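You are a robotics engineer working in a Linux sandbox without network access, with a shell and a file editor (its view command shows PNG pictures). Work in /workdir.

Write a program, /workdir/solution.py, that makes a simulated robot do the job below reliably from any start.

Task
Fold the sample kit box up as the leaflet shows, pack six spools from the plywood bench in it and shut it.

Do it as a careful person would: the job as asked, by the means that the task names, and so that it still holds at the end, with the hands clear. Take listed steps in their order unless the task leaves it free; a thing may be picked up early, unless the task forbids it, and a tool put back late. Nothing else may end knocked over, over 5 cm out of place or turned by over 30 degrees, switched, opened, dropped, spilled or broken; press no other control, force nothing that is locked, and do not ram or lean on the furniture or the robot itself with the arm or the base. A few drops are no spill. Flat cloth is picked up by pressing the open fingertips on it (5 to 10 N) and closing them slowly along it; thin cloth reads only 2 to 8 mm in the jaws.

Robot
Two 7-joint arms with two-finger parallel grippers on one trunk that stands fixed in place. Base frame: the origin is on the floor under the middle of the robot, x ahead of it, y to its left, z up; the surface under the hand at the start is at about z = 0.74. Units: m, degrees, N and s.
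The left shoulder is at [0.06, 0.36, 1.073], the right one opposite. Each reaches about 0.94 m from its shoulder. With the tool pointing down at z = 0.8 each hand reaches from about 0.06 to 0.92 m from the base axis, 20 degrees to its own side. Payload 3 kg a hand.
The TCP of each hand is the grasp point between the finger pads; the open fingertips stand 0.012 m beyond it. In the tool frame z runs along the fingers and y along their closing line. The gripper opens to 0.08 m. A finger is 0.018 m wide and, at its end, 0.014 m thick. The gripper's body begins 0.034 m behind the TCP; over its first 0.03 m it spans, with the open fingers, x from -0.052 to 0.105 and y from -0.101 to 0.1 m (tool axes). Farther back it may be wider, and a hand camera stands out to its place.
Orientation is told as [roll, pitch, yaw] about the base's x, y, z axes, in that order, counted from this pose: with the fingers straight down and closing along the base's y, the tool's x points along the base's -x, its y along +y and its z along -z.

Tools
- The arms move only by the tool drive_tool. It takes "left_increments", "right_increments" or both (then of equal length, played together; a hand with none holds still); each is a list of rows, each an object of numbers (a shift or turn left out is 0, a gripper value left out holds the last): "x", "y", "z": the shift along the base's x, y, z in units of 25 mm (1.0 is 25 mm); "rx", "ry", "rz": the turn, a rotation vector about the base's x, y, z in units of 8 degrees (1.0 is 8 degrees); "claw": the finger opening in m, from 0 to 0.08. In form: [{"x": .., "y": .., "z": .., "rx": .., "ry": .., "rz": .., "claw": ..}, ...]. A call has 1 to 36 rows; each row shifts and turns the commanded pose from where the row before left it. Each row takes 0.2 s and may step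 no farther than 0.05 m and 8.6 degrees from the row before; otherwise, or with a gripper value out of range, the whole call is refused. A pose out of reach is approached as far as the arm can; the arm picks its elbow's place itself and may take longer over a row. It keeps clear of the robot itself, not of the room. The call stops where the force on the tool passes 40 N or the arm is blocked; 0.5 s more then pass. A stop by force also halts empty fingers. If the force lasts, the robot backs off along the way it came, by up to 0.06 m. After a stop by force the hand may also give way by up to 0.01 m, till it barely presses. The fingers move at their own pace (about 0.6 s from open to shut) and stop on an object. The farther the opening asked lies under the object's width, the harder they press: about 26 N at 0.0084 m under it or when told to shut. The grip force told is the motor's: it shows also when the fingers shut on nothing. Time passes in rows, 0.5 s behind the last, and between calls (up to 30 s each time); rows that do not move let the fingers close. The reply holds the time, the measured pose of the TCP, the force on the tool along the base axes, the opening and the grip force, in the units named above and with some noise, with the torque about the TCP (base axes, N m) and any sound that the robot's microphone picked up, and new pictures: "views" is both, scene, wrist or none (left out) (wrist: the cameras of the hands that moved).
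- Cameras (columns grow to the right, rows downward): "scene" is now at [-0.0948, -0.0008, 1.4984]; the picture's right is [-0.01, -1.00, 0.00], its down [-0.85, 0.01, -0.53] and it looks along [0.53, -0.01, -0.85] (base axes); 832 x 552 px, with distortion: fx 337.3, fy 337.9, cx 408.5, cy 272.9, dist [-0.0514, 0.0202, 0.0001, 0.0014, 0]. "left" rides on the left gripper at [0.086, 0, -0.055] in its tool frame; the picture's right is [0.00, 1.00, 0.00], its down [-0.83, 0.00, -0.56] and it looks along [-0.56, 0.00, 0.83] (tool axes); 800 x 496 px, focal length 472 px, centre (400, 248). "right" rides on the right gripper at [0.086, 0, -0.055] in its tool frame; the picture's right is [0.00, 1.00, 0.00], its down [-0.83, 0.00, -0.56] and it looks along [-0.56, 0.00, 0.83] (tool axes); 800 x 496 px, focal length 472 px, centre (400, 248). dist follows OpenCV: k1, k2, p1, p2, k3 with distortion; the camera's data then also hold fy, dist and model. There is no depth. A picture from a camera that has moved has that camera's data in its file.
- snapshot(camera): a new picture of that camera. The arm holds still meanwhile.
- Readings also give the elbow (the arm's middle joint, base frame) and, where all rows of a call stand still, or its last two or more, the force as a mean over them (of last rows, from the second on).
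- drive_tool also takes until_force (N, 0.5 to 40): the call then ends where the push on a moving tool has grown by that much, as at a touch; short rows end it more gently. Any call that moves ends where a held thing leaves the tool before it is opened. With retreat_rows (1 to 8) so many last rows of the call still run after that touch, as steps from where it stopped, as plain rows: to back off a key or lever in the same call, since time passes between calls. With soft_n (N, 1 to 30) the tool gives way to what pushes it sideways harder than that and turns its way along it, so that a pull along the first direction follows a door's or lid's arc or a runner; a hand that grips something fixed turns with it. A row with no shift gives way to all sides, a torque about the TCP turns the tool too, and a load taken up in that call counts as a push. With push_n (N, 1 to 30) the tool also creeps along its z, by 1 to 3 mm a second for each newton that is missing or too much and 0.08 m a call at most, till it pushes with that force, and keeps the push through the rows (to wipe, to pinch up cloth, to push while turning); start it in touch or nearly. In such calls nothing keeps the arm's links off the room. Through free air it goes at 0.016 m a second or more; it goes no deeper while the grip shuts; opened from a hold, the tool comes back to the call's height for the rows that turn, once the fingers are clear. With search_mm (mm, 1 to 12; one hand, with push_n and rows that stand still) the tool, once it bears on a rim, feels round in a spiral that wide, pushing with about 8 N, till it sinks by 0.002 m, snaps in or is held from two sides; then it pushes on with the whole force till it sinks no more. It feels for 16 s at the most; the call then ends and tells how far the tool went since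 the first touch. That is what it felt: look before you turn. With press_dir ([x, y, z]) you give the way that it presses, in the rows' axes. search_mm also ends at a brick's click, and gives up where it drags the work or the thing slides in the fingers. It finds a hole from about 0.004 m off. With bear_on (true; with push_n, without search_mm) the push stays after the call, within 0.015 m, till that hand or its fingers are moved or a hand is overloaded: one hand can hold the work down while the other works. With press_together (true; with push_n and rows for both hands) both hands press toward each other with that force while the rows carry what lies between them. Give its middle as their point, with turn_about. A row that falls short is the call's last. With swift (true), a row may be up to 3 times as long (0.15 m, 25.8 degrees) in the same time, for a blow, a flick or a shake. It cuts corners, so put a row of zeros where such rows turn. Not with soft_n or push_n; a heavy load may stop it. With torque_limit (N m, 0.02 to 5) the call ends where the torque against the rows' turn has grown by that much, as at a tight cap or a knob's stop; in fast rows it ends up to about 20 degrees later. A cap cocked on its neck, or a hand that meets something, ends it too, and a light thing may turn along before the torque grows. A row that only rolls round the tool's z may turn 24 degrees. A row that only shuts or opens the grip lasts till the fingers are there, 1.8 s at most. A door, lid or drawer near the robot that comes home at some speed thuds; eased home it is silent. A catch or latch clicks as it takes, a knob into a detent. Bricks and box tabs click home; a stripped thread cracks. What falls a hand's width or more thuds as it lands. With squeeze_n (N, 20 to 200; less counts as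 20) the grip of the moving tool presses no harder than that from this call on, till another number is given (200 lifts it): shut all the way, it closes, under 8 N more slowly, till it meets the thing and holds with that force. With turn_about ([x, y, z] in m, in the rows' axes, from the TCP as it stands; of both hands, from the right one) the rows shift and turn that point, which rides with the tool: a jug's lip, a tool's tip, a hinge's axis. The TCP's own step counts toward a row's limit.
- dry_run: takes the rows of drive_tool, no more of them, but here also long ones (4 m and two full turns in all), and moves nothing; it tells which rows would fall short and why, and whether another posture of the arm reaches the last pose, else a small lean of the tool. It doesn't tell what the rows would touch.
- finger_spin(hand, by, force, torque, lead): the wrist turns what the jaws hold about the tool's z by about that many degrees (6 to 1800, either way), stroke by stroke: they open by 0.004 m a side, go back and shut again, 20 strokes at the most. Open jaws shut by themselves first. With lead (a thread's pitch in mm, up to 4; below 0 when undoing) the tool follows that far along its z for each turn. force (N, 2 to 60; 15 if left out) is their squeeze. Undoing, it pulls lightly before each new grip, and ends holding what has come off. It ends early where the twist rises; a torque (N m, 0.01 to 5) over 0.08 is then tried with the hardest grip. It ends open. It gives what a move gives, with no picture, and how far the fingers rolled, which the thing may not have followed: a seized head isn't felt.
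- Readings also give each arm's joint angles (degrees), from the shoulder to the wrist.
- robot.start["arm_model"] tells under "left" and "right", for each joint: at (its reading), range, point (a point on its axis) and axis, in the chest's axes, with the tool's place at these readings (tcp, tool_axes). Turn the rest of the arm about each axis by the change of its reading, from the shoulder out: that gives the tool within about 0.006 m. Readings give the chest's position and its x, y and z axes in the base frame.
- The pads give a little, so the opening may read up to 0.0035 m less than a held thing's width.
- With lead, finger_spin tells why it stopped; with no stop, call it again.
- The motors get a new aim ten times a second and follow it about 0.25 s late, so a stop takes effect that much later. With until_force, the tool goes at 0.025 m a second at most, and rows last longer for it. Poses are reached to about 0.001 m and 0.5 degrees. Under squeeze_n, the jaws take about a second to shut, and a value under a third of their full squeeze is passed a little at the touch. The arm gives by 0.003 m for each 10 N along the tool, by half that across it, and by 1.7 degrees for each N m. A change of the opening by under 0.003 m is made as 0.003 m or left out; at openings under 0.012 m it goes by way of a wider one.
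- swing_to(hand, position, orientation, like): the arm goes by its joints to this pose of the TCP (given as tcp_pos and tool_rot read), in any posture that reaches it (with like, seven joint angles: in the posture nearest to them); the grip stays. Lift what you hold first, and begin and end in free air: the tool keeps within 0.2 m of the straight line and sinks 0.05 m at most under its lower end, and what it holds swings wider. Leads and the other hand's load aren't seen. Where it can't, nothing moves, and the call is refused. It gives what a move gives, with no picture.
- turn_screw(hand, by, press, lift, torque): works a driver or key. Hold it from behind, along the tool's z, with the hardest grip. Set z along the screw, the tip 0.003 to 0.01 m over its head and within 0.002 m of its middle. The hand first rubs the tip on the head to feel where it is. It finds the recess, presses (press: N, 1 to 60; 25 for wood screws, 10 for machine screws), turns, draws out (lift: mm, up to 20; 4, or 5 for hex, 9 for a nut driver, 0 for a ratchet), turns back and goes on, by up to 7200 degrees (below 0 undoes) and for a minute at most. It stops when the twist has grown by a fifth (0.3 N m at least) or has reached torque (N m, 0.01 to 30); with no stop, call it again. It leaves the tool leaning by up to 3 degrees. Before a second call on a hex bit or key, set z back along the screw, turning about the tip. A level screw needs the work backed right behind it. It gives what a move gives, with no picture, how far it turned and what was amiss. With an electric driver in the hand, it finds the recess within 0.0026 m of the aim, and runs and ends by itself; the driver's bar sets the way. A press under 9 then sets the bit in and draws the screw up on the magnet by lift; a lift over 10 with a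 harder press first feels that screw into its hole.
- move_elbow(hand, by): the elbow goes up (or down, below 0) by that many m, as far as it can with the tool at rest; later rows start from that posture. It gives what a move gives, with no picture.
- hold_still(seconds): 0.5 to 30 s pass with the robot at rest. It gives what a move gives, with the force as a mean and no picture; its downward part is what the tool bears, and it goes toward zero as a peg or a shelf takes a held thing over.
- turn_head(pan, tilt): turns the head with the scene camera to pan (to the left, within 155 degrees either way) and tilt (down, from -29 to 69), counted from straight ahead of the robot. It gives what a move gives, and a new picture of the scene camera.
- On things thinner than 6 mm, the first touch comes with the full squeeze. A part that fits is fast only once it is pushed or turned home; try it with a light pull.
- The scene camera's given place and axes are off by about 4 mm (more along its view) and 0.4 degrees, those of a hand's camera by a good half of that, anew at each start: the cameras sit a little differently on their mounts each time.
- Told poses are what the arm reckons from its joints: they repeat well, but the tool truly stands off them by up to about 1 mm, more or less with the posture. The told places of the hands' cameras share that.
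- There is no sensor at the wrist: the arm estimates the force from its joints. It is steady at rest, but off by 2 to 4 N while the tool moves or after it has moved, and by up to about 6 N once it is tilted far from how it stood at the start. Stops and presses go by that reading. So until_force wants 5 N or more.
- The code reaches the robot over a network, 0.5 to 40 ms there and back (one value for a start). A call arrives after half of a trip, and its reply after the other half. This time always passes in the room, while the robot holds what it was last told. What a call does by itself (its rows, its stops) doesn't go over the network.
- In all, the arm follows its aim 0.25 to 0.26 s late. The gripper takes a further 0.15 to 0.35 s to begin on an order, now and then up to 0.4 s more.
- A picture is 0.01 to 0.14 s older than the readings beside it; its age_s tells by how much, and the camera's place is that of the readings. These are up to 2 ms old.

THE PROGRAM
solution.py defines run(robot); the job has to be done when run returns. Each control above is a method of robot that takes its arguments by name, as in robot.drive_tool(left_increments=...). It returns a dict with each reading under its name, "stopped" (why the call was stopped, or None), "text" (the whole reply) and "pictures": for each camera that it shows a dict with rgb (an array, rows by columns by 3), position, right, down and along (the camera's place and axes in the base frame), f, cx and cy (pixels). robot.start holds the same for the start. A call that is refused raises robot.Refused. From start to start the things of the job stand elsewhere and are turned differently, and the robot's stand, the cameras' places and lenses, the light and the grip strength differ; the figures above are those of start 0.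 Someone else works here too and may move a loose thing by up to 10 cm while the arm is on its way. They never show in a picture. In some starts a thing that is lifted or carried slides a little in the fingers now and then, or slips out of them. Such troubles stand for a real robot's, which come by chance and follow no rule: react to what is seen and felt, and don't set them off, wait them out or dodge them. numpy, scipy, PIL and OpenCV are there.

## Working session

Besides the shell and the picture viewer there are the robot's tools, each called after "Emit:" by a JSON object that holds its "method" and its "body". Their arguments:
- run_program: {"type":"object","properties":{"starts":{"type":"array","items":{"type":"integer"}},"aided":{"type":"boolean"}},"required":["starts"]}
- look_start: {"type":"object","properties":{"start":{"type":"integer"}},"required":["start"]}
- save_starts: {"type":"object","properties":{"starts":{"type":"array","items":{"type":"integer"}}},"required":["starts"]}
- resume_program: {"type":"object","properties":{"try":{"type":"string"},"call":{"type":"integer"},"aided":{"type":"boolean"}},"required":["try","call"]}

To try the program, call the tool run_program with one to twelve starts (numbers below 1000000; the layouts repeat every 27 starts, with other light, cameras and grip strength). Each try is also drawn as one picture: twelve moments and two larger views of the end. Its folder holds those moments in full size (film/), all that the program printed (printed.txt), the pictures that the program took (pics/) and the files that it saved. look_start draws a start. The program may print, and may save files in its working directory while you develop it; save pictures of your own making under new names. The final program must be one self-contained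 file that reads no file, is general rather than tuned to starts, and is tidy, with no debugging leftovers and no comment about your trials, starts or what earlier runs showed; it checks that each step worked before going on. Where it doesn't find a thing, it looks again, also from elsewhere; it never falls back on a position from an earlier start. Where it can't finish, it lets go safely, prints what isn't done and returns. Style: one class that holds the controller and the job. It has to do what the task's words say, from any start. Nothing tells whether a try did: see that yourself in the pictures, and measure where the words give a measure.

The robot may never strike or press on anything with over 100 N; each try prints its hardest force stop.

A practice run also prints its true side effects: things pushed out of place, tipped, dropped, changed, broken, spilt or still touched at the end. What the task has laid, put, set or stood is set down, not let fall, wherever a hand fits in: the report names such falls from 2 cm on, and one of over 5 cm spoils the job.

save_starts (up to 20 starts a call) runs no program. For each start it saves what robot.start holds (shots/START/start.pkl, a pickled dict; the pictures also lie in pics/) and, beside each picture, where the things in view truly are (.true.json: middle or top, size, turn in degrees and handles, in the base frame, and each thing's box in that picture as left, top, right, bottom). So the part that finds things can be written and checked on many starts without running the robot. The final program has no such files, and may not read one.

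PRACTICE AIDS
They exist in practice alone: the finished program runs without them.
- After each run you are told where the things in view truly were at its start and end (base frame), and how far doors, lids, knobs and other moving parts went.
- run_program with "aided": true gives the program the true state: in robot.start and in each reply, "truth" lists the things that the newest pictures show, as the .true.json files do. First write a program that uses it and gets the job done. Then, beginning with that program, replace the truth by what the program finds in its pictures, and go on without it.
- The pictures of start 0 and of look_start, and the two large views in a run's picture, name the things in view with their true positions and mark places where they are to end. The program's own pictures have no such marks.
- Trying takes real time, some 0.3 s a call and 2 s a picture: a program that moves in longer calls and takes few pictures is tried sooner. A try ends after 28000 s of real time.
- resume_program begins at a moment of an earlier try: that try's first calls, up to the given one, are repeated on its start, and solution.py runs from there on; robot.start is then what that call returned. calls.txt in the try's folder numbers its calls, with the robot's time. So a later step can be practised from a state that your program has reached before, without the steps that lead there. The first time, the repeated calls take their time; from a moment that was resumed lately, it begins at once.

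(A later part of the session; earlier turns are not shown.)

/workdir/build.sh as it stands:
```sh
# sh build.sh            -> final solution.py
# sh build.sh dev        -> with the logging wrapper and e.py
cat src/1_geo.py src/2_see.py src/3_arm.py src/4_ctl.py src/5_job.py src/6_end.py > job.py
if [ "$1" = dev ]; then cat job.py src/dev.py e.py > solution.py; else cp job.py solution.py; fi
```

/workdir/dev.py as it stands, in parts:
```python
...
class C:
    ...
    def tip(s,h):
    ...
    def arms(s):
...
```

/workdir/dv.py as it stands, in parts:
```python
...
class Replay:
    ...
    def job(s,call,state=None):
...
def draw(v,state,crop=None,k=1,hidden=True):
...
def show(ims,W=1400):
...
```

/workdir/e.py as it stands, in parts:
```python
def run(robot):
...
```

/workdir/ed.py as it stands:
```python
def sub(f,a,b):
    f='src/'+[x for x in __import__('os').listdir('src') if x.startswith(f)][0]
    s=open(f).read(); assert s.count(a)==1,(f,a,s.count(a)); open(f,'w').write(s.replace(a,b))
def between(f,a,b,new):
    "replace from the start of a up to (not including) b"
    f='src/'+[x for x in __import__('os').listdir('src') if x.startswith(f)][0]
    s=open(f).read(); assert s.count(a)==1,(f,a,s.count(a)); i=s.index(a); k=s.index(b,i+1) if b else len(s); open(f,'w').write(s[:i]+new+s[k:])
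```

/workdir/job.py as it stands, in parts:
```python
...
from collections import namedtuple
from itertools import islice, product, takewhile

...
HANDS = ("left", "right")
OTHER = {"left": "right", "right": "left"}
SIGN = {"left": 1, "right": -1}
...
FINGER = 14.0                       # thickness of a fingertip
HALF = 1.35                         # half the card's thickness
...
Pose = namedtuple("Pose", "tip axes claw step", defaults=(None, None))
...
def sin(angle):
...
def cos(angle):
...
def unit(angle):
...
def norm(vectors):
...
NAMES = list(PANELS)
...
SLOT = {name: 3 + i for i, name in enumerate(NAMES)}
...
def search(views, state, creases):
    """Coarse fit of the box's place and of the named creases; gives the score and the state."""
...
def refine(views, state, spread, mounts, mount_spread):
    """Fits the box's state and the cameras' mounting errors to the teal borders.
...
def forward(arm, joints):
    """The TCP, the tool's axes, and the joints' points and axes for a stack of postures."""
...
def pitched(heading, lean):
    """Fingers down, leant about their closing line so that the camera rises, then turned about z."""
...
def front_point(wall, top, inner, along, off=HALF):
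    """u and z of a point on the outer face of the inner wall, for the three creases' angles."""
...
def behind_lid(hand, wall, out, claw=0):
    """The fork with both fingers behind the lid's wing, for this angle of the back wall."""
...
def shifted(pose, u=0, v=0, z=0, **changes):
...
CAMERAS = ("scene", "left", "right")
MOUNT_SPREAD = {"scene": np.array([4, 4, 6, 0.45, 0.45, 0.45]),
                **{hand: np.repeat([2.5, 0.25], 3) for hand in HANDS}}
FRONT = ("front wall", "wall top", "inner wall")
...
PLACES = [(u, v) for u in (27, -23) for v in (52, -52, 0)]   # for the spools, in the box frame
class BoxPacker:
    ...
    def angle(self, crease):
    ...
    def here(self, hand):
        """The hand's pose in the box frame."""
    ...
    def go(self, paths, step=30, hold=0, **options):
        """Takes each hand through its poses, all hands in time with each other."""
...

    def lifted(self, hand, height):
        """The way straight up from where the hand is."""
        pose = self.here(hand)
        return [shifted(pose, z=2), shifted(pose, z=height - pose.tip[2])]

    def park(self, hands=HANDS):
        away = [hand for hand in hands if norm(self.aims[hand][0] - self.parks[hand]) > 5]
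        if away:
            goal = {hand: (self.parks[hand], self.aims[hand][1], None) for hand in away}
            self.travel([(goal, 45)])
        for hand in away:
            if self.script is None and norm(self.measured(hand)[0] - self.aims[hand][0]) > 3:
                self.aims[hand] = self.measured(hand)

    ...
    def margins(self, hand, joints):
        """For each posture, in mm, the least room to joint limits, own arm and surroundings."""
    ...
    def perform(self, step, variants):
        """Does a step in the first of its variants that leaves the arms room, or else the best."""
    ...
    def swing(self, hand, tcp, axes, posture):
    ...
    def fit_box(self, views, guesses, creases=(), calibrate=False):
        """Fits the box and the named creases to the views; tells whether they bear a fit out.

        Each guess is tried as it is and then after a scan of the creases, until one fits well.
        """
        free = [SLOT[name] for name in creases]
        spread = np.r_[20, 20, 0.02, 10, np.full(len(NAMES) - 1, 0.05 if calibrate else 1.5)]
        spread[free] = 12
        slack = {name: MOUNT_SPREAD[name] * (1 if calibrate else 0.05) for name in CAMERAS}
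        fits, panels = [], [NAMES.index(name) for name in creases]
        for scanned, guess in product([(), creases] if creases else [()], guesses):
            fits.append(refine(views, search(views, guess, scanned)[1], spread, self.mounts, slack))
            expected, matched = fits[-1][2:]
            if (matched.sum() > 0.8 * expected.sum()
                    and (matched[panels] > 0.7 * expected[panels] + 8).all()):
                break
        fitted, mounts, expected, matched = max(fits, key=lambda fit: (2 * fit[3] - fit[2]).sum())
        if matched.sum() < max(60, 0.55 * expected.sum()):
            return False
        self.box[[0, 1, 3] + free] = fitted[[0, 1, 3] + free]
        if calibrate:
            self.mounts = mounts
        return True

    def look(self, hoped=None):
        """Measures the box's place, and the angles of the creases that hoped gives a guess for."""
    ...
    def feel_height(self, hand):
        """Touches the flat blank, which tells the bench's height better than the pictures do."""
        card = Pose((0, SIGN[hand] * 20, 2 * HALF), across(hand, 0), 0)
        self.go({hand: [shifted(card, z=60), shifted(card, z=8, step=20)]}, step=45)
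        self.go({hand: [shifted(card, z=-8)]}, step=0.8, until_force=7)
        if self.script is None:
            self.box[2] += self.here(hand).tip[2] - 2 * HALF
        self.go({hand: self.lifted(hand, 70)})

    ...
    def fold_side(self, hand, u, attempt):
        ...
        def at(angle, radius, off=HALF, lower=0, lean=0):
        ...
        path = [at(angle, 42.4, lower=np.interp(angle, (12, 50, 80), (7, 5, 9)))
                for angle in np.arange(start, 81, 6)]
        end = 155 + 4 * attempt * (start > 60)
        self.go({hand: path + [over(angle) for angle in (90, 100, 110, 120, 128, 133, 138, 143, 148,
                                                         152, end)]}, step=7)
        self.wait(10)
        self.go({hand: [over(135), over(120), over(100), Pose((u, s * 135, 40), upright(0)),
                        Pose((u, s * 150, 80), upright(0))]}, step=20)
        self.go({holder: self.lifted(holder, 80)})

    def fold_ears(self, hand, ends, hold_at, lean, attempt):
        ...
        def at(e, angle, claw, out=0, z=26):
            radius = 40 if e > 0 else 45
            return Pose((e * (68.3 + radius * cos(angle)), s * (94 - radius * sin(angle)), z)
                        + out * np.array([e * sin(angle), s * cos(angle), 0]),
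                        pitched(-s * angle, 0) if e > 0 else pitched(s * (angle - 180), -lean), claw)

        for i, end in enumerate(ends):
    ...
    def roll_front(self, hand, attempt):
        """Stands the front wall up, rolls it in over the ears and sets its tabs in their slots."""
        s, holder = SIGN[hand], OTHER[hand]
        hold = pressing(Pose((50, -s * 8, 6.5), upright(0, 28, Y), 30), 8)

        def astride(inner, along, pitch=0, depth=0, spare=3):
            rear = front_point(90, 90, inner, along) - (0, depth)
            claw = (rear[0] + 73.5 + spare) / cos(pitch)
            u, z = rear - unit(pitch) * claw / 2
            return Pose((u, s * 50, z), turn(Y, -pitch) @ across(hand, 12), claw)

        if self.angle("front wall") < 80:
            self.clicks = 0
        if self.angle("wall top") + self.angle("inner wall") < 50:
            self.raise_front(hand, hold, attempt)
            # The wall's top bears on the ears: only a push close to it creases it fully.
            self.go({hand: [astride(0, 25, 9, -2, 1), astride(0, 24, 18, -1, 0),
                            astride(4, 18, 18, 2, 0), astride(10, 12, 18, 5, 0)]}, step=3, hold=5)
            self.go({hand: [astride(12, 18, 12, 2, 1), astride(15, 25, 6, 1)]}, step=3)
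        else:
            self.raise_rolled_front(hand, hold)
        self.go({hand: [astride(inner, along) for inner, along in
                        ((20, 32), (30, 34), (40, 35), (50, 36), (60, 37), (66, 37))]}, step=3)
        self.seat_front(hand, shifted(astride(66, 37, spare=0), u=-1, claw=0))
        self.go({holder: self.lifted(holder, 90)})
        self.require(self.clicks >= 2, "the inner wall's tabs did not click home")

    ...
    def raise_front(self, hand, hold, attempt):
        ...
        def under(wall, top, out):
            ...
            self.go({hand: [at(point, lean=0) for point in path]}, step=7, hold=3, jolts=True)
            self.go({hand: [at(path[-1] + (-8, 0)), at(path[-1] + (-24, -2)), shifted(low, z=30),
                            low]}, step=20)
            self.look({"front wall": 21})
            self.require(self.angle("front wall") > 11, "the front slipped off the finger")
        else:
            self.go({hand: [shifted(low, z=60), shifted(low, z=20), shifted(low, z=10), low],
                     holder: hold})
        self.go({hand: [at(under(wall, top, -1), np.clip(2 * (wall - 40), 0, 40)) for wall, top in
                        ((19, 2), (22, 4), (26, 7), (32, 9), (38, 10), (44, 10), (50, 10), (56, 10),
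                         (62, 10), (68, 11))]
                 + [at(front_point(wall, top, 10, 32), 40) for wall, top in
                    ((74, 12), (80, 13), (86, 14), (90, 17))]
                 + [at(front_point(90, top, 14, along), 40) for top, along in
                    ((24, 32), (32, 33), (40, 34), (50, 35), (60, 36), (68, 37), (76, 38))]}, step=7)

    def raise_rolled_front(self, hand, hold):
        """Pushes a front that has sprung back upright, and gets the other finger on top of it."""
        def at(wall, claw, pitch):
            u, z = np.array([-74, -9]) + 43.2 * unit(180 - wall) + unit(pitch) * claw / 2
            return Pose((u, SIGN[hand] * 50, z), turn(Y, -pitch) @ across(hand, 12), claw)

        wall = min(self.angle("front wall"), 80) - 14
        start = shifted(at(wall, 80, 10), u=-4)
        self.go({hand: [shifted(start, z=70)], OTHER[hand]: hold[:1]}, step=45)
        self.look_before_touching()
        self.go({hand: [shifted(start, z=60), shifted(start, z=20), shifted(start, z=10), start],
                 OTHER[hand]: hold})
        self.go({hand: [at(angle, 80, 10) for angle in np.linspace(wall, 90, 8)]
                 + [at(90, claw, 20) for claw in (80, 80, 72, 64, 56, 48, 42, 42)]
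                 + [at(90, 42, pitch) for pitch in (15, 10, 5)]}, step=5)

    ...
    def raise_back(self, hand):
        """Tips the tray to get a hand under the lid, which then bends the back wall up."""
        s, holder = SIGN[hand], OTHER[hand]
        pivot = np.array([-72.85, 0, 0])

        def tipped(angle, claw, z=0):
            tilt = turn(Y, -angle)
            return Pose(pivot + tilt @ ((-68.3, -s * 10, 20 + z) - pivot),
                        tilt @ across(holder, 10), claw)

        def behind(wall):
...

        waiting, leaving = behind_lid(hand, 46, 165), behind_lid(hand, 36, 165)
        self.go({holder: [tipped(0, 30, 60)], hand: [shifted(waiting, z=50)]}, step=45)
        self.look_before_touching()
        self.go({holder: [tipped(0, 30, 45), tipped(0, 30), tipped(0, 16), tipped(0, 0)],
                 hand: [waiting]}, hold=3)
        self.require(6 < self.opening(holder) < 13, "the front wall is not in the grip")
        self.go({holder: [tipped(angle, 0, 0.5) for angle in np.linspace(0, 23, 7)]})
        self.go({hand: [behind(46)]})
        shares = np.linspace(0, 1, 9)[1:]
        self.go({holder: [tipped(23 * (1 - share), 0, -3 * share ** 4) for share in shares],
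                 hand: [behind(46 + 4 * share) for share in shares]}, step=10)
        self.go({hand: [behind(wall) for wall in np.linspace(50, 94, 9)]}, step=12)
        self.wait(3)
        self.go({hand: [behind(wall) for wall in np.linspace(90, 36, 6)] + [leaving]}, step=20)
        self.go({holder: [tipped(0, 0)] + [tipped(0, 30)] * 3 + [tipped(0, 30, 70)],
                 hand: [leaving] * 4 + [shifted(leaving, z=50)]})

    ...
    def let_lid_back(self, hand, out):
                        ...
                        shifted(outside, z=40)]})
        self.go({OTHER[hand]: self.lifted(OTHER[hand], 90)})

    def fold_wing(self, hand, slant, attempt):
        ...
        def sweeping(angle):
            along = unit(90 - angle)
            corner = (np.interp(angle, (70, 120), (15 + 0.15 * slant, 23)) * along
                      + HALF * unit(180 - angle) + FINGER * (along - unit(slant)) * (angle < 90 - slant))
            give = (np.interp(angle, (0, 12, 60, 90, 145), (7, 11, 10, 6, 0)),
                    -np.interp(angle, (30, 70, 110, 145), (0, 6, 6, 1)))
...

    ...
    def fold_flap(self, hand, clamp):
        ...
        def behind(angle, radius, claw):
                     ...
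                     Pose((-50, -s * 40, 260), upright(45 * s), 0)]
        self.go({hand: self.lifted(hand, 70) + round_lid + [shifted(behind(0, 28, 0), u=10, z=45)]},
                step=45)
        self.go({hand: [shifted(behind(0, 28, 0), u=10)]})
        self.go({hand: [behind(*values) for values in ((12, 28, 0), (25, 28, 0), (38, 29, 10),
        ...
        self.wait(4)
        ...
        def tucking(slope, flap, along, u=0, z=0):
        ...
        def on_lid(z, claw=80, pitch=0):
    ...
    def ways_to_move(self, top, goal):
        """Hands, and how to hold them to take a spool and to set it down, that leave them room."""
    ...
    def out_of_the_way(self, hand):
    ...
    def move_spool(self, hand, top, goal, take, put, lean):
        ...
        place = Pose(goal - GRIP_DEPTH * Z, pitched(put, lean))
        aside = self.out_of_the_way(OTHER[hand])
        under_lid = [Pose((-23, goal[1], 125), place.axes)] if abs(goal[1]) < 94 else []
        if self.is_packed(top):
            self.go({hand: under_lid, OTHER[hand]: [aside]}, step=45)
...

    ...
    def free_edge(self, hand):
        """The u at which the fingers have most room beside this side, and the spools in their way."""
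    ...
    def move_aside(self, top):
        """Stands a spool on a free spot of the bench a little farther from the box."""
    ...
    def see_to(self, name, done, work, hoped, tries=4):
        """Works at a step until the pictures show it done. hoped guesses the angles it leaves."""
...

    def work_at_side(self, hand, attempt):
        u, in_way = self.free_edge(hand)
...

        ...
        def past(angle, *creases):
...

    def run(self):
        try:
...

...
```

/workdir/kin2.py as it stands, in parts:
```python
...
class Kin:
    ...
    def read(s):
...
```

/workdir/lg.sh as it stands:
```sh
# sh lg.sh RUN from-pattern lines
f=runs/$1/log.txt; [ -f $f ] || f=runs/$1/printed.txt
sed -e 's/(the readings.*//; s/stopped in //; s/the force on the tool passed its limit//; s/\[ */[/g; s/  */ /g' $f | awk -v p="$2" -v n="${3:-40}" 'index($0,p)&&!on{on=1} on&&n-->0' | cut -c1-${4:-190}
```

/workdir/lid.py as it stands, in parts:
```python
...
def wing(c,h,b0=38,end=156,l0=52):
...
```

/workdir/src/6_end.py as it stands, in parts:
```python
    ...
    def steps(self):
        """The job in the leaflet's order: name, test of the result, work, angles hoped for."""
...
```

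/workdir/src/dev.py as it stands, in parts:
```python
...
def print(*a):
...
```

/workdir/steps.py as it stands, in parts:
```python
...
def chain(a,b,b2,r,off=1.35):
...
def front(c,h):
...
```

```bash
cd /workdir && sh lg.sh 058_start56 "== rolling" 75 150 | tail -n 42 | head -24; python3 tt.py 058_start56 172 222; sh lg.sh 058_start64 "== rolling" 45 150 | sed -n 14,30p;  python3 tt.py 058_start64 150 195
```

```text
173 t332 (l F[2 2 16]) R[-62.6 -50.1 12.5] F[0 -3 1] o27.4 
174 t334 (l F[2 2 15]) R[-64.8 -50.4 10.8] F[-5 -2 -1] o9.0 
175 t338 (l F[3 1 14]) R[-65. -49.7 9.9] F[-5 -3 27] o9.4 
176 t342 (l F[2 1 15]) R[-65.2 -49.4 4.6] F[-3 0 14] o9.4 
177 t344 (l F[2 1 15]) R[-65.6 -49.4 57.7] F[-1 -1 -1] o26.3 
178 t347 (l F[2 1 15]) R[-64.3 -45.3 48.6] F[-1 -2 19] o0.0 heard: click, click 
179 t350 (l F[3 0 14]) R[-64. -45.3 48. ] F[-4 -3 30] o0.0 
180 t351 (l F[2 2 16]) R[-64.8 -114.9 73.9] F[-1 -1 0] o0.0 
181 t352 L[54. 7.1 89.9] F[1 0 -2] o29.9 
182 t354 L[62.9 241.1 238.5] F[1 -1 -1] o29.9 R[-68.6 -237.3 238.5] F[-1 0 0] o0.0 
186 t360 L[69. 240.3 237.8] F[0 0 0] o79.9 R[-68.3 -240.3 237.9] F[-2 -1 0] o79.9 
 fit@189 ok 1035/1084 [495.1 -125.6 740.1 16.2] err[0.1 0.4 0.2] t0 FW=89(?)[179/182] !TOP=90(83) !IN=90(96)
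== raising the back wall (call 189, t360)
192 t368 swing_to L[67.6 230. 244.4] F[0 -1 -1] o79.9 miss17 
 raise_back['left'] merits[25]
195 t373 L[159.7 169.9 128.2] F[-1 0 0] o0.0 R[-69.2 -10. 79.8] F[-2 -2 1] o30.2 
 fit@198 ok 532/570 [495.5 -123.9 740.1 16.1] err[0.5 2.1 0.1] t0 !TOP=90(83) !IN=90(96)
199 t376 L[159.9 169.8 78.6] F[0 0 -1] o0.0 R[-68.3 -9.9 19.5] F[-2 -2 2] o9.4 
200 t378 R[-76.7 -10.2 19.8] F[0 0 0] o9.4 
201 t379 L[160.5 110.3 78.1] F[0 3 -2] o0.0 
202 t381 L[153.2 109.3 82.2] F[1 1 -3] o0.0 R[-67.6 -10.5 19.6] F[-1 -3 9] o9.4 
203 t384 L[74.2 105.8 96.1] F[4 1 1] o0.0 (r F[-1 -3 10]) 
204 t387 wait (r F[-2 -3 9]) 
205 t390 L[177.6 170.2 66. ] F[-1 -1 0] o0.0 (r F[-2 -5 6]) 
172 rfe=89 BW=0 IN=70 TOP=47 FW=84 lbe=85 rs=87 rbe=86 x=495 y=-127 yaw=16 tilt=0
173 IN=97 FW=88 TOP=62 x=494
174 FW=90 IN=111 TOP=69 x=496
176 IN=105 TOP=75 rs=88
178 TOP=80 IN=99
179 TOP=83 IN=96
180 ls=89
181 x=495 y=-126
182 lw=0 lfe=90
199 IN=98 x=496
200 x=490 y=-128 tilt=22
201 LID=-0 x=491 y=-129 yaw=15
202 lw=6 LID=7 x=499 y=-127 tilt=4
203 IN=100 TOP=81 lbe=90 LID=12 x=497 yaw=16 tilt=1
205 lw=1 BW=43
206 TOP=79 lbe=86
207 FLAP=0 LID=0 rw=0
151 t269 L[-60.6 50.9 13. ] F[2 1 3] o26.0 (r F[2 -1 21]) 
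152 t270 L[-64.3 51. 13.2] F[-13 5 7] o15.4 (r F[3 -1 20]) 
153 t272 L[-66.4 50.9 12.6] F[-3 5 2] o9.0 (r F[4 -1 19]) 
154 t276 L[-66.4 50.6 8.3] F[-6 4 21] o9.2 (r F[5 -1 19]) heard: click, click 
155 t278 L[-66.4 50.9 58.1] F[0 1 -1] o26.2 (r F[4 -2 20]) 
156 t281 L[-63.6 45. 48. ] F[-2 2 18] o0.0 (r F[4 -1 19]) 
157 t283 L[-63.3 45. 47.3] F[-5 2 30] o0.0 (r F[4 -1 19]) 
158 t284 L[-65.1 115.2 73. ] F[0 2 1] o0.0 (r F[4 -2 21]) 
159 t287 R[53.4 -4. 89.4] F[0 0 -1] o30.1 
160 t288 L[9.1 253.4 238.5] F[0 1 -1] o0.0 R[72.5 -239.8 237.5] F[0 0 -1] o30.1 
164 t294 L[7.7 256.2 238.2] F[1 0 0] o79.8 R[77.5 -239. 238. ] F[0 0 0] o79.8 
 fit@167 ok 1055/1117 [428.1 -47.1 740.3 -8.4] err[0.1 -1.1 0.6] t0 FW=90(?)[168/172]
 spools 6 err[2.2 1.1 0.9 3.7 1. 3.7] true 6 tilts [0, 0, 0, 0, 0, 0]
== raising the back wall (call 167, t294)
 raise_back['right'] merits[25]
169 t302 L[-68.8 10.5 79.5] F[0 2 1] o30.4 R[159.8 -169.2 129.2] F[1 -1 1] o0.0 
 fit@172 ok 480/512 [428. -46.4 740.3 -8.4] err[0. -0.4 0.6] t0
150 BW=0 TOP=85 IN=14 FW=91 rbe=86 lbe=86 ls=89 rs=88 rfe=96 LID=-0 rw=0 x=427 y=-46 yaw=-8 tilt=0
151 IN=56 TOP=98 ls=90 rs=90 rfe=91
152 IN=96 TOP=73
153 IN=107 rfe=90 x=428 yaw=-9
154 IN=100 TOP=80
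155 FW=89
156 TOP=85 IN=94
157 TOP=91 IN=88
160 lw=0
173 IN=90 yaw=-8
174 x=422 tilt=23
175 y=-45
176 rw=6 LID=7 x=431 y=-46 yaw=-7 tilt=5
177 rw=4 rbe=90 LID=11 x=428 yaw=-8 tilt=2
179 rw=2 BW=43 x=429 tilt=0
180 TOP=89 x=428 y=-45
181 rbe=86 FLAP=0 LID=0
```

```bash
cd /workdir && cat > tmp/e1.py <<'E'
from ed import *
# A
sub('5','waiting, leaving = behind_lid(hand, 46, 165), behind_lid(hand, 36, 165)','outside = behind_lid(hand, 37, 165)')
sub('5','hand: [shifted(waiting, z=50)]}, step=45)','hand: [shifted(outside, z=60)]}, step=45)')
sub('5','hand: [waiting]}, hold=3)','hand: [outside]}, hold=3)')
sub('5','self.go({hand: [behind(46)]})','self.go({hand: [behind(37)]})')
sub('5','behind(46 + 4 * share)','behind(37 + 13 * share)')
sub('5','np.linspace(90, 36, 6)] + [leaving]}','np.linspace(90, 37, 6)] + [outside]}')
sub('5','hand: [leaving] * 4 + [shifted(leaving, z=50)]})','hand: [outside] * 4 + [shifted(outside, z=50)]})')
# B
between('4','    def lifted(self','    def park(self','''    def lift(self, hand, height):
        """Eases the hand off what it presses on, and takes it straight up."""
        pose = self.here(hand)
        self.go({hand: [shifted(pose, z=3)]}, step=6, jolts=True)
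        self.go({hand: [shifted(pose, z=height - pose.tip[2])]})

''')
sub('5','self.go({hand: self.lifted(hand, 70)})','self.lift(hand, 70)')
s=open('src/5_job.py').read()
s=s.replace('self.go({holder: self.lifted(holder, 80)})','self.lift(holder, 80)').replace('self.go({holder: self.lifted(holder, 90)})','self.lift(holder, 90)').replace('self.go({OTHER[hand]: self.lifted(OTHER[hand], 90)})','self.lift(OTHER[hand], 90)')
open('src/5_job.py','w').write(s)
sub('5','''        self.go({hand: self.lifted(hand, 70) + round_lid + [shifted(behind(0, 28, 0), u=10, z=45)]},
                step=45)
''','''        self.lift(hand, 70)
        self.go({hand: round_lid + [shifted(behind(0, 28, 0), u=10, z=45)]}, step=45)
''')
# D
between('4','        Each guess is tried as it is','        fitted, mounts, expected','''        Until one fits well, each guess is tried after a coarse search for the place, then after
        a scan of the creases too, and last as it is.
        """
        free = [SLOT[name] for name in creases]
        spread = np.r_[20, 20, 0.02, 10, np.full(len(NAMES) - 1, 0.05 if calibrate else 1.5)]
        spread[free] = 12
        slack = {name: MOUNT_SPREAD[name] * (1 if calibrate else 0.05) for name in CAMERAS}
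        fits, panels = [], [NAMES.index(name) for name in creases]
        searched = (search(views, guess, scanned)[1]
                    for scanned in ([(), creases] if creases else [()]) for guess in guesses)
        for start in chain(searched, guesses):
            fits.append(refine(views, start, spread, self.mounts, slack))
            expected, matched = fits[-1][2:]
            if (matched.sum() > 0.8 * expected.sum()
                    and (matched[panels] > 0.7 * expected[panels] + 8).all()):
                break
''')
sub('1','from itertools import islice','from itertools import chain, islice')
E
PYTHONPATH=.:$PYTHONPATH python3 tmp/e1.py && sh build.sh dev && cat > tmp/t1.py <<'E'
from dv import *
import job,time
r=Replay('060_start14'); j=r.job(147); j.box[:2]=(492.5,-74); j.box[3]=-1.6
keep=job.refine
def spy(*a):
    f=keep(*a); print(f[0][:4],f[0][SLOT['front wall']],f[3].sum(),f[2].sum()); return f
job.refine=spy
t=time.time(); j.look({'front wall':21}); print(j.box[:4],j.angle('front wall'),time.time()-t)
show([draw(v,j.box) for v in j.views])
E
PYTHONPATH=.:$PYTHONPATH python3 tmp/t1.py
```

```text
[501.8 -64.2 740.6  22.7] 13.267157070682131 29.0 99.0
[534.4 -68.6 740.6  13.1] 5.53907775045072 29.0 116.0
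[489.1 -74.7 740.6  24.2] 21.428378034439866 17.0 104.0
[487.7 -74.6 740.6  26.3] 22.634992295399933 12.0 106.0
[494.6 -76.5 740.6  -2.5] 20.72743027952377 60.0 103.0
[494.8 -76.6 740.6  -2.5] 0.0 47.0 114.0
[494.6 -76.5 740.6  -2.5] 20.72743027952377 0.8101012706756592
```

View /workdir/tmp/a.png

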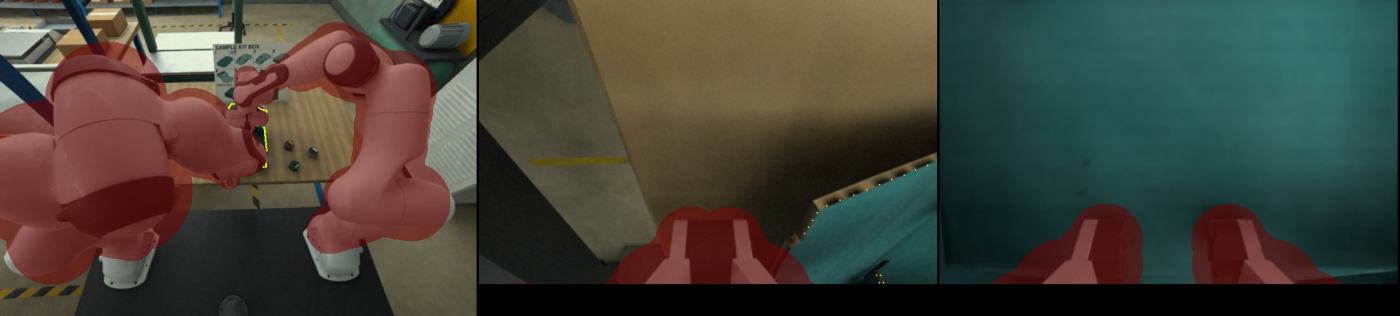

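```bash
cd /workdir && awk 'length>100{print FILENAME":"FNR": "length": "$0}' src/[1-6]*.py; for f in src/[1-6]*.py; do echo "$f: head [$(head -1 $f | cut -c1-30)] tail [$(tail -2 $f | tr '\n' '|' | cut -c1-80)]"; done; python3 -m pyflakes job.py 2>&1 | head; python3 -m pycodestyle --max-line-length=100 job.py 2>&1 | head -5
```

```text
src/2_see.py:217: 101:     """The point at which the bench ends, going this way from start: the first long, sharp border."""
src/3_arm.py:85: 105:     da, db, apart = a[..., 1, :] - a[..., 0, :], b[..., 1, :] - b[..., 0, :], a[..., 0, :] - b[..., 0, :]
src/3_arm.py:116: 101:     """Fingers down, leant about their closing line so that the camera rises, then turned about z."""
src/4_ctl.py:195: 104:         for move, hands in moves + [(self.park, HANDS), (self.park, HANDS[:1]), (self.park, HANDS[1:])]:
src/4_ctl.py:248: 103:             merits += [self.margins(hand, between)[0].min(0) + 15, 150 - norm(stray), 55 + stray[:, 2]]
src/4_ctl.py:317: 101:                     self.swing(hand, self.parks[hand], forward(self.arms[hand], stop)[1][0], stop[0])
src/5_job.py:152: 101:                         pitched(-s * angle, 0) if e > 0 else pitched(s * (angle - 180), -lean), claw)
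src/5_job.py:217: 102:         self.go({hand: [free._replace(claw=None)] + [free] * 3 + [shifted(free, z=58 - free.tip[2])]},
src/5_job.py:260: 101:                     ((24, 32), (32, 33), (40, 34), (50, 35), (60, 36), (68, 37), (76, 38))]}, step=7)
src/5_job.py:319: 102:         """Opens the fork on the upright lid by degrees, eases the lid back and draws the fork out."""
src/5_job.py:344: 105:                       + HALF * unit(180 - angle) + FINGER * (along - unit(slant)) * (angle < 90 - slant))
src/6_end.py:2: 101:         """Pushes the lid over with one finger while the other bends the flap in behind the front."""
src/6_end.py:42: 101:         self.go({hand: [tucking(157, 55, 27)] * 2 + [tucking(157, 65, 27), tucking(157, 75, 27, 1)]},
src/6_end.py:48: 101:         self.go({hand: [tucking(162, 108, 23, 4, -2), tucking(165, 107, 21, 4, -2), tucked]}, step=3)
src/6_end.py:50: 102:         self.go({hand: [on_lid(59, 56, 9), on_lid(56, 64, 6), on_lid(53, 72, 3), on_lid(51)]}, step=5)
src/6_end.py:81: 101:                 take = min(takes, key=lambda heading: abs(heading - put) + 0.5 * abs(heading - easy))
src/6_end.py:110: 103:         self.go({hand: [shifted(rest, z=0.5)] * 3 + [shifted(rest, z=30, step=10), shifted(rest, z=95)]
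src/6_end.py:115: 101:         """How far from top the hand's camera sees a spool, in the box frame; 15 mm if it doesn't."""
src/6_end.py:147: 103:         self.go({hand: [pose for pose in way[::-1] if norm(np.subtract(pose.tip[:2], (u, v))) < gone]},
src/6_end.py:159: 102:         """The u at which the fingers have most room beside this side, and the spools in their way."""
src/6_end.py:165: 101:         return min(((u, in_way(u)) for u in (0, 12, -12, 24, -24, 36, -36)), key=lambda x: len(x[1]))
src/6_end.py:193: 103:         choices = list(islice(filter(None, (self.ways_to_move(*pair) for pair in pairs)), 1 + attempt))
src/6_end.py:206: 104:         self.go({hand: [shifted(wall, z=60)], OTHER[hand]: [self.out_of_the_way(OTHER[hand])]}, step=45)
src/6_end.py:277: 103:                        (hand, [ear.split()[1] for ear in ears if self.angle(ear) < 78], place, lean, n)
src/6_end.py:278: 104:                        for place in ("lid", "front") for lean in (0, 10, 15)]), dict.fromkeys(ears, 86))
src/6_end.py:291: 104:                     lambda n: self.perform(self.fold_wing, [(hand, slant, n) for slant in (40, 30, 20)])
src/6_end.py:301: 101:             yield (f"packing spool {count}", lambda: sum(map(self.is_settled, self.spools)) >= count,
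src/1_geo.py: head ["""Folds the sample kit box as] tail [||]
src/2_see.py: head [# ----------------------------] tail [||]
src/3_arm.py: head [# ----------------------------] tail [||]
src/4_ctl.py: head [# ----------------------------] tail [||]
src/5_job.py: head [    # ------------------------] tail [        self.let_lid_back(clamp, 88)||]
src/6_end.py: head [    def shut_lid(self, hand):] tail [def run(robot):|    BoxPacker(robot).run()|]
python3.13: No module named pyflakes
python3.13: No module named pycodestyle
```

```bash
cd /workdir && cat > tmp/e2.py <<'E'
from ed import *
sub('2','"""The point at which the bench ends, going this way from start: the first long, sharp border."""','"""Where the bench ends, going this way from start: at the first long, sharp border."""')
sub('3','''    da, db, apart = a[..., 1, :] - a[..., 0, :], b[..., 1, :] - b[..., 0, :], a[..., 0, :] - b[..., 0, :]
''','''    da, db = a[..., 1, :] - a[..., 0, :], b[..., 1, :] - b[..., 0, :]
    apart = a[..., 0, :] - b[..., 0, :]
''')
sub('3','"""Fingers down, leant about their closing line so that the camera rises, then turned about z."""','"""Fingers down, leant about their closing line to raise the camera, then turned about z."""')
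sub('4','''        for move, hands in moves + [(self.park, HANDS), (self.park, HANDS[:1]), (self.park, HANDS[1:])]:
''','''        moves += [(self.park, hands) for hands in (HANDS, HANDS[:1], HANDS[1:])]
        for move, hands in moves:
''')
sub('4','''            merits += [self.margins(hand, between)[0].min(0) + 15, 150 - norm(stray), 55 + stray[:, 2]]
''','''            room = self.margins(hand, between)[0].min(0)
            merits += [room + 15, 150 - norm(stray), 55 + stray[:, 2]]
''')
sub('4','''                    self.swing(hand, self.parks[hand], forward(self.arms[hand], stop)[1][0], stop[0])
''','''                    axes = forward(self.arms[hand], stop)[1][0]
                    self.swing(hand, self.parks[hand], axes, stop[0])
''')
sub('5','''            return Pose((e * (68.3 + radius * cos(angle)), s * (94 - radius * sin(angle)), z)
                        + out * np.array([e * sin(angle), s * cos(angle), 0]),
                        pitched(-s * angle, 0) if e > 0 else pitched(s * (angle - 180), -lean), claw)
''','''            axes = pitched(-s * angle, 0) if e > 0 else pitched(s * (angle - 180), -lean)
            return Pose((e * (68.3 + radius * cos(angle) + out * sin(angle)),
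                         s * (94 - radius * sin(angle) + out * cos(angle)), z), axes, claw)
''')
sub('5','''        self.go({hand: [free._replace(claw=None)] + [free] * 3 + [shifted(free, z=58 - free.tip[2])]},
                squeeze_n=200)
''','''        clear = shifted(free, z=58 - free.tip[2])
        self.go({hand: [free._replace(claw=None)] + [free] * 3 + [clear]}, squeeze_n=200)
''')
between('5','        self.go({hand: [at(under(wall, top, -1)','    def raise_rolled_front','''        rising = [at(under(wall, top, -1), np.clip(2 * (wall - 40), 0, 40)) for wall, top in
                  ((19, 2), (22, 4), (26, 7), (32, 9), (38, 10), (44, 10), (50, 10), (56, 10),
                   (62, 10), (68, 11))]
        rising += [at(front_point(wall, top, 10, 32), 40) for wall, top in
                   ((74, 12), (80, 13), (86, 14), (90, 17))]
        rolling = [at(front_point(90, top, 14, along), 40) for top, along in
                   ((24, 32), (32, 33), (40, 34), (50, 35), (60, 36), (68, 37), (76, 38))]
        self.go({hand: rising + rolling}, step=7)

''')
sub('5','"""Opens the fork on the upright lid by degrees, eases the lid back and draws the fork out."""','"""Opens the fork on the upright lid by degrees, eases the lid back and draws out."""')
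sub('5','''            corner = (np.interp(angle, (70, 120), (15 + 0.15 * slant, 23)) * along
                      + HALF * unit(180 - angle) + FINGER * (along - unit(slant)) * (angle < 90 - slant))
''','''            radius = np.interp(angle, (70, 120), (15 + 0.15 * slant, 23))
            corner = radius * along + HALF * unit(180 - angle)
            if angle < 90 - slant:
                corner += FINGER * (along - unit(slant))
''')
sub('6','"""Pushes the lid over with one finger while the other bends the flap in behind the front."""','"""Pushes the lid over with one finger while the other tucks the flap in behind the front.\n\n        The other hand holds the box down by a corner, and then backs its back wall.\n        """')
sub('6','''        self.go({hand: [tucking(157, 55, 27)] * 2 + [tucking(157, 65, 27), tucking(157, 75, 27, 1)]},
                step=3)
''','''        self.go({hand: [tucking(157, 55, 27), tucking(157, 55, 27), tucking(157, 65, 27),
                        tucking(157, 75, 27, 1)]}, step=3)
''')
sub('6','''        self.go({hand: [tucking(162, 108, 23, 4, -2), tucking(165, 107, 21, 4, -2), tucked]}, step=3)
''','''        self.go({hand: [tucking(162, 108, 23, 4, -2), tucking(165, 107, 21, 4, -2), tucked]},
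                step=3)
''')
sub('6','''        self.go({hand: [on_lid(59, 56, 9), on_lid(56, 64, 6), on_lid(53, 72, 3), on_lid(51)]}, step=5)
''','''        self.go({hand: [on_lid(59, 56, 9), on_lid(56, 64, 6), on_lid(53, 72, 3), on_lid(51)]},
                step=5)
''')
sub('6','take = min(takes, key=lambda heading: abs(heading - put) + 0.5 * abs(heading - easy))','take = min(takes, key=lambda heading: abs(heading - put) + abs(heading - easy) / 2)')
sub('6','''        self.go({hand: [shifted(rest, z=0.5)] * 3 + [shifted(rest, z=30, step=10), shifted(rest, z=95)]
                 + (under_lid if landed else [])})
''','''        away = [shifted(rest, z=30, step=10), shifted(rest, z=95)] + (under_lid if landed else [])
        self.go({hand: [shifted(rest, z=0.5)] * 3 + away})
''')
sub('6','''"""How far from top the hand's camera sees a spool, in the box frame; 15 mm if it doesn't."""''','''"""How far from top the hand's camera sees a spool, in the box frame; 15 mm if none."""''')
sub('6','''        self.go({hand: [pose for pose in way[::-1] if norm(np.subtract(pose.tip[:2], (u, v))) < gone]},
                step=25)
''','''        back = [pose for pose in way[::-1] if norm(np.subtract(pose.tip[:2], (u, v))) < gone]
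        self.go({hand: back}, step=25)
''')
sub('6','"""The u at which the fingers have most room beside this side, and the spools in their way."""','"""The u at which the fingers have most room beside this side, and the spools in the way."""')
sub('6','''        return min(((u, in_way(u)) for u in (0, 12, -12, 24, -24, 36, -36)), key=lambda x: len(x[1]))
''','''        best = min((0, 12, -12, 24, -24, 36, -36), key=lambda u: len(in_way(u)))
        return best, in_way(best)
''')
sub('6','''        choices = list(islice(filter(None, (self.ways_to_move(*pair) for pair in pairs)), 1 + attempt))
''','''        ways = (self.ways_to_move(*pair) for pair in pairs)
        choices = list(islice(filter(None, ways), 1 + attempt))
''')
sub('6','''        self.go({hand: [shifted(wall, z=60)], OTHER[hand]: [self.out_of_the_way(OTHER[hand])]}, step=45)
''','''        aside = self.out_of_the_way(OTHER[hand])
        self.go({hand: [shifted(wall, z=60)], OTHER[hand]: [aside]}, step=45)
''')
between('6','    def work_at_side','    def run(self)','''    def past(self, angle, *creases):
        return all(self.angle(crease) >= angle for crease in creases)

    def hands_by_heading(self):
        """Both hands, the one toward which the box's front is turned first."""
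        return sorted(HANDS, key=lambda hand: SIGN[hand] * self.box[3])

    def see_to_side(self, hand):
        side, ears = f"{hand} side", [f"{hand} back ear", f"{hand} front ear"]

        def work(attempt):
            u, in_way = self.free_edge(hand)
            if in_way:
                self.move_aside(in_way[0])
            else:
                self.perform(self.fold_side, [(hand, u, attempt)])

        self.see_to(f"clearing the {side}", lambda: not self.free_edge(hand)[1], work, {})
        self.see_to(f"folding the {side}", lambda: self.past(82, side), work,
                    {side: 87, **dict.fromkeys(ears, -13)})

    def see_to_ears(self, hand):
        ears = {end: f"{hand} {end} ear" for end in ("back", "front")}

        def work(attempt):
            ends = [end for end in ears if not self.past(78, ears[end])]
            self.perform(self.fold_ears, [(hand, ends, hold_at, lean, attempt)
                                          for hold_at in ("lid", "front") for lean in (0, 10, 15)])

        self.see_to(f"folding the {hand} ears", lambda: self.past(78, *ears.values()), work,
                    dict.fromkeys(ears.values(), 86))

    def see_to_front(self):
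        def work(attempt):
            self.perform(self.roll_front, [(hand, attempt) for hand in self.hands_by_heading()])

        self.see_to("rolling the front in", lambda: self.clicks >= 2 and self.past(80, "front wall"),
                    work, dict.fromkeys(FRONT, 90))

    def see_to_lid(self):
        """Raises the back wall, then folds one wing, the flap and the other wing."""
        first, second = self.hands_by_heading()

        def fold(name, crease, enough, hoped, step, variants):
            def work(attempt):
                if self.past(32, "back wall"):
                    self.perform(step, variants(attempt))
                else:
                    self.perform(self.raise_back, [(second,), (first,)])

            self.see_to(name, lambda: self.past(enough, crease), work, {**OPEN_LID, crease: hoped})

        def fold_wing(hand):
            fold(f"folding the lid's {hand} wing", f"{hand} wing", 80, 88, self.fold_wing,
                 lambda attempt: [(hand, slant, attempt) for slant in (40, 30, 20)])

        fold("raising the back wall", "back wall", 32, OPEN_LID["back wall"], None, None)
        fold_wing(first)
        fold("folding the flap", "flap", 48, 60, self.fold_flap, lambda _: [(first, second)])
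        fold_wing(second)

''')
E
echo
```

```text
(no output)
```

```bash
cd /workdir && python3 - <<'E'
s=open('tmp/e2.py').read()
i=s.index("    def see_to_lid(self):")
s=s[:i]+'''    def see_to_lid(self):
        """Raises the back wall, then folds a wing, the flap and the other wing."""
        first, second = self.hands_by_heading()

        def raised():
            return self.past(32, "back wall")

        def raise_back(_):
            self.perform(self.raise_back, [(second,), (first,)])

        def fold(part, enough, hoped, step, variants):
            self.see_to(f"folding the lid's {part}", lambda: self.past(enough, part),
                        lambda n: self.perform(step, variants(n)) if raised() else raise_back(n),
                        {**OPEN_LID, part: hoped})

        self.see_to("raising the back wall", raised, raise_back, OPEN_LID)
        fold(f"{first} wing", 80, 88, self.fold_wing, lambda n: product([first], SLANTS, [n]))
        fold("flap", 48, 60, self.fold_flap, lambda _: [(first, second)])
        fold(f"{second} wing", 80, 88, self.fold_wing, lambda n: product([second], SLANTS, [n]))

    def see_to_spools(self):
        for count in range(1, len(PLACES) + 1):
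            self.see_to(f"packing spool {count}",
                        lambda: sum(map(self.is_settled, self.spools)) >= count,
                        self.pack_one, OPEN_LID, tries=8)

    def see_to_shutting(self):
        def work(_):
            self.perform(self.shut_lid, [(hand,) for hand in self.hands_by_heading()])

        self.see_to("shutting the lid", lambda: self.angle("back wall") + self.angle("lid") > 174,
                    work, {"back wall": 88, "lid": 94, "flap": 85})

\'\'\')
sub('6',\'\'\'            for step in self.steps():
                self.see_to(*step)
\'\'\',\'\'\'            for hand in HANDS:
                self.see_to_side(hand)
            for hand in HANDS:
                self.see_to_ears(hand)
            self.see_to_front()
            self.see_to_lid()
            self.see_to_spools()
            self.see_to_shutting()
\'\'\')
sub('6','    def run(self):\\n','    def run(self):\\n        """The whole job, in the leaflet\\'s order."""\\n')
sub('4','GRIP_DEPTH = 13.0   # how far below its top the fingertips take a spool\\nCARRY_HEIGHT = 49.0  # of','OPEN_LID = {"back wall": 44, "lid": 5}   # where the raised lid springs back to\\nSLANTS = (40, 30, 20)   # of the hand that folds a wing, the best first\\nGRIP_DEPTH = 13.0       # how far below its top the fingertips take a spool\\nCARRY_HEIGHT = 49.0     # of')
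sub('4',\'\'\'            except Stopped as trouble:
                print(f"While backing off\'\'\',\'\'\'            except (Stopped, self.robot.Refused) as trouble:
                print(f"While backing off\'\'\')
'''
open('tmp/e2.py','w').write(s)
E
PYTHONPATH=.:$PYTHONPATH python3 tmp/e2.py && sh build.sh dev && awk 'length>100{print FILENAME":"FNR": "length": "$0}' src/[1-6]*.py; python3 -c "import job"; cat kin2.py; tail -n 130 src/6_end.py
```

```text
src/6_end.py:296: 101:         self.see_to("rolling the front in", lambda: self.clicks >= 2 and self.past(80, "front wall"),
"kinematic check of all steps on the known layouts"
import sys,pickle,json,time
from job import *
np.set_printoptions(suppress=True,linewidth=220,precision=0)
class Kin:
    class Refused(Exception): pass
    def __init__(s,i):
        s.start=pickle.load(open('shots/%d/start.pkl'%i,'rb')); s.arms={h:make_arm(s.start,h) for h in HANDS}; s.q={h:np.array([s.start[h+'_joint angles']]) for h in HANDS}; s.t=0
        s.cmd={h:[x[0] for x in forward(s.arms[h],s.q[h])[:2]] for h in HANDS}
    def read(s):
        r={'stopped':None,'text':''}
        for h in HANDS:
            p,R=s.cmd[h]; r[h+'_tcp_pos']=p/1000; r[h+'_tool_rot']=Rotation.from_matrix(R@DOWN).as_euler('xyz',degrees=True); r[h+'_joint angles']=s.q[h][0]; r[h+'_opening']=0.04; r[h+'_wrist_force']=np.zeros(3)
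        return r
    def put(s,h,p,R,q): s.cmd[h]=[p,R]; s.q[h]=q
class K(BoxPacker):
    def perform(s,step,variants,show=True):
        t0=time.time(); best=None; out=[]
        for a in variants:
            paths=s.rehearse(step,a); m,post=s.plan(paths); out.append('%s:%.0f'%(str(a[0])[0]+''.join(str(x)[:4]+',' for x in a[1:] if isinstance(x,(str,int))),m))
            if best is None or m>best[0]+2: best=m,post,paths,a
            if m>12 and not ALL: break
        m,post,paths,a=best; L={}; txt=''
        for h,path in paths.items():
            q=post[h][None]; M=[]; L[h]=[]; Q=[]; d=abs(q-s.joints(h)).max()
            for p,R in path:
                q=follow(s.arms[h],q,p,R); mm,l=s.margins(h,q); M.append(np.r_[mm[:,0],30-10*norm(forward(s.arms[h],q)[0][0]-p)]); L[h].append(l[0]); Q.append(q[0])
            M=np.array(M); k=M.min(0).argmin(); Q=np.array(Q); j=np.minimum(Q-s.arms[h]['limits'][:,0],s.arms[h]['limits'][:,1]-Q).min(0).argmin()
            txt+=' | %s %s %.0f @%d%% d%.0f'%(h[0],['q%d'%(j+1),'own','bench','leaf','side','rack','reach'][k],M.min(),100*M[:,k].argmin()/len(M),d)
            if VERB: txt+=str(Q[M[:,k].argmin()])
            s.robot.put(h,*path[-1],q)
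        if len(L)==2:
            g=gaps(np.array(L['left']),np.array(L['right']),slice(5,None),slice(5,None)); g[...,-2:,-2:]=1e9; i=np.unravel_index(g.argmin(),g.shape); txt+=' | arms %.0f @%d%% %d/%d'%(g.min()-25,100*i[0]/len(g),i[1]+5,i[2]+5)
        s.reading=s.robot.read(); s.aims={h:s.measured(h) for h in HANDS}
        RES.setdefault(step.__name__,[]).append((m,I,'%s %.1fs'%(' '.join(out),time.time()-t0)+txt))
        if step.__name__=='move_spool':
            s.spools=[x if x is not a[1] else s.box[:3]+turn(Z,s.box[3])@a[2] for x in s.spools]
        if step.__name__=='fold_wing': s.box[SLOT[a[0]+' wing']]=90
    def see_to(s,name,done,work,hoped,tries=4):
        did=not done()
        for _ in range(3 if 'clear' in name else 1):
            if done(): break
            work(0)
        for k,v in hoped.items():
            if 'wing' not in k: s.box[SLOT[k]]=v
        if did: s.perform(s.face_box,[(0,{})])
RES={}; ALL='all' in sys.argv; VERB='v' in sys.argv
for I in [int(x) for x in sys.argv[1:] if x.isdigit()] or range(14):
    r=Kin(I); j=K(r); T=json.load(open('shots/%d/pics/000_scene.true.json'%I))['things']; b=[x for x in T if x['name']=='sample kit box'][0]
    j.box[:4]=b['centre'][0]*1000,b['centre'][1]*1000,740,b['yaw']+90; j.spools=[np.array([*x['centre'][:2],0.764])*1000 for x in T if x['name']=='spool']
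    v=make_view('scene',r.start['pictures']['scene']); mount(v,np.zeros(6)); j.note_surroundings(v); j.set_parks()
    for h in HANDS:
        R=upright(-120*SIGN[h]); q=r.q[h]; p0=r.cmd[h][0]
        for k in np.linspace(0,1,16): q=follow(r.arms[h],q,p0+k*(j.parks[h]-p0),upright(-120*SIGN[h]*k))
        r.put(h,j.parks[h],R,q)
    j.reading=r.read(); j.aims={h:j.measured(h) for h in HANDS}
    for st in j.steps(): j.see_to(*st)
for k,v in RES.items():
    print('==',k,len(v),np.array(sorted(x[0] for x in v))[:14])
    for x in sorted(v)[:(99 if 'full' in sys.argv else 5)]:
        if x[0]<14 or 'full' in sys.argv: print('   %3.0f #%d %s'%x)
            self.box[:3] += turn(Z, self.box[3]) @ (0, by, 0)

    # ------------------------------------------------------------ the order of the job

    def see_to(self, name, done, work, hoped, tries=4):
        """Works at a step until the pictures show it done. hoped guesses the angles it leaves."""
        self.shunned = {hand: [] for hand in HANDS}
        for attempt in range(tries):
            if done():
                return
            try:
                work(attempt)
            except (Stopped, self.robot.Refused) as trouble:
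                print(f"{name}: {trouble}")
                self.back_off()
            self.look_around(hoped)
        if not done():
            raise Failed(name)

    def face_box(self, outward, hoped):
        """Turns both hands' cameras toward the box from the parks, or from beside them."""
        self.go({hand: [Pose(self.in_box(self.parks[hand] + outward * SIGN[hand] * Y - TIP * Z),
                             across(hand, 8), 80)] for hand in HANDS}, step=45)
        self.look(hoped)

    def look_around(self, hoped):
        """Looks at the box and the spools, from other places too if they are not all seen."""
        for outward in (0, 70, -50):
            try:
                self.perform(self.face_box, [(outward, hoped)])
                self.find_spools()
                if len(self.spools) >= 6 or self.angle("lid") > 30:
                    break
            except (Stopped, self.robot.Refused) as trouble:
                print(f"While looking: {trouble}")
        self.set_parks()

    def past(self, angle, *creases):
        return all(self.angle(crease) >= angle for crease in creases)

    def hands_by_heading(self):
        """Both hands, the one toward which the box's front is turned first."""
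        return sorted(HANDS, key=lambda hand: SIGN[hand] * self.box[3])

    def see_to_side(self, hand):
        side, ears = f"{hand} side", [f"{hand} back ear", f"{hand} front ear"]

        def work(attempt):
            u, in_way = self.free_edge(hand)
            if in_way:
                self.move_aside(in_way[0])
            else:
                self.perform(self.fold_side, [(hand, u, attempt)])

        self.see_to(f"clearing the {side}", lambda: not self.free_edge(hand)[1], work, {})
        self.see_to(f"folding the {side}", lambda: self.past(82, side), work,
                    {side: 87, **dict.fromkeys(ears, -13)})

    def see_to_ears(self, hand):
        ears = {end: f"{hand} {end} ear" for end in ("back", "front")}

        def work(attempt):
            ends = [end for end in ears if not self.past(78, ears[end])]
            self.perform(self.fold_ears, [(hand, ends, hold_at, lean, attempt)
                                          for hold_at in ("lid", "front") for lean in (0, 10, 15)])

        self.see_to(f"folding the {hand} ears", lambda: self.past(78, *ears.values()), work,
                    dict.fromkeys(ears.values(), 86))

    def see_to_front(self):
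        def work(attempt):
            self.perform(self.roll_front, [(hand, attempt) for hand in self.hands_by_heading()])

        self.see_to("rolling the front in", lambda: self.clicks >= 2 and self.past(80, "front wall"),
                    work, dict.fromkeys(FRONT, 90))

    def see_to_lid(self):
        """Raises the back wall, then folds a wing, the flap and the other wing."""
        first, second = self.hands_by_heading()

        def raised():
            return self.past(32, "back wall")

        def raise_back(_):
            self.perform(self.raise_back, [(second,), (first,)])

        def fold(part, enough, hoped, step, variants):
            self.see_to(f"folding the lid's {part}", lambda: self.past(enough, part),
                        lambda n: self.perform(step, variants(n)) if raised() else raise_back(n),
                        {**OPEN_LID, part: hoped})

        self.see_to("raising the back wall", raised, raise_back, OPEN_LID)
        fold(f"{first} wing", 80, 88, self.fold_wing, lambda n: product([first], SLANTS, [n]))
        fold("flap", 48, 60, self.fold_flap, lambda _: [(first, second)])
        fold(f"{second} wing", 80, 88, self.fold_wing, lambda n: product([second], SLANTS, [n]))

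    def see_to_spools(self):
        for count in range(1, len(PLACES) + 1):
            self.see_to(f"packing spool {count}",
                        lambda: sum(map(self.is_settled, self.spools)) >= count,
                        self.pack_one, OPEN_LID, tries=8)

    def see_to_shutting(self):
        def work(_):
            self.perform(self.shut_lid, [(hand,) for hand in self.hands_by_heading()])

        self.see_to("shutting the lid", lambda: self.angle("back wall") + self.angle("lid") > 174,
                    work, {"back wall": 88, "lid": 94, "flap": 85})

    def run(self):
        """The whole job, in the leaflet's order."""
        try:
            self.find_blank()
            self.find_spools()
            for hand in HANDS:
                self.see_to_side(hand)
            for hand in HANDS:
                self.see_to_ears(hand)
            self.see_to_front()
            self.see_to_lid()
            self.see_to_spools()
            self.see_to_shutting()
            print("The box is folded, packed and shut.")
        except (Failed, Stopped, self.robot.Refused) as trouble:
            self.back_off()
            print(f"Not done: {trouble}, and all that follows it.")


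def run(robot):
    BoxPacker(robot).run()
```

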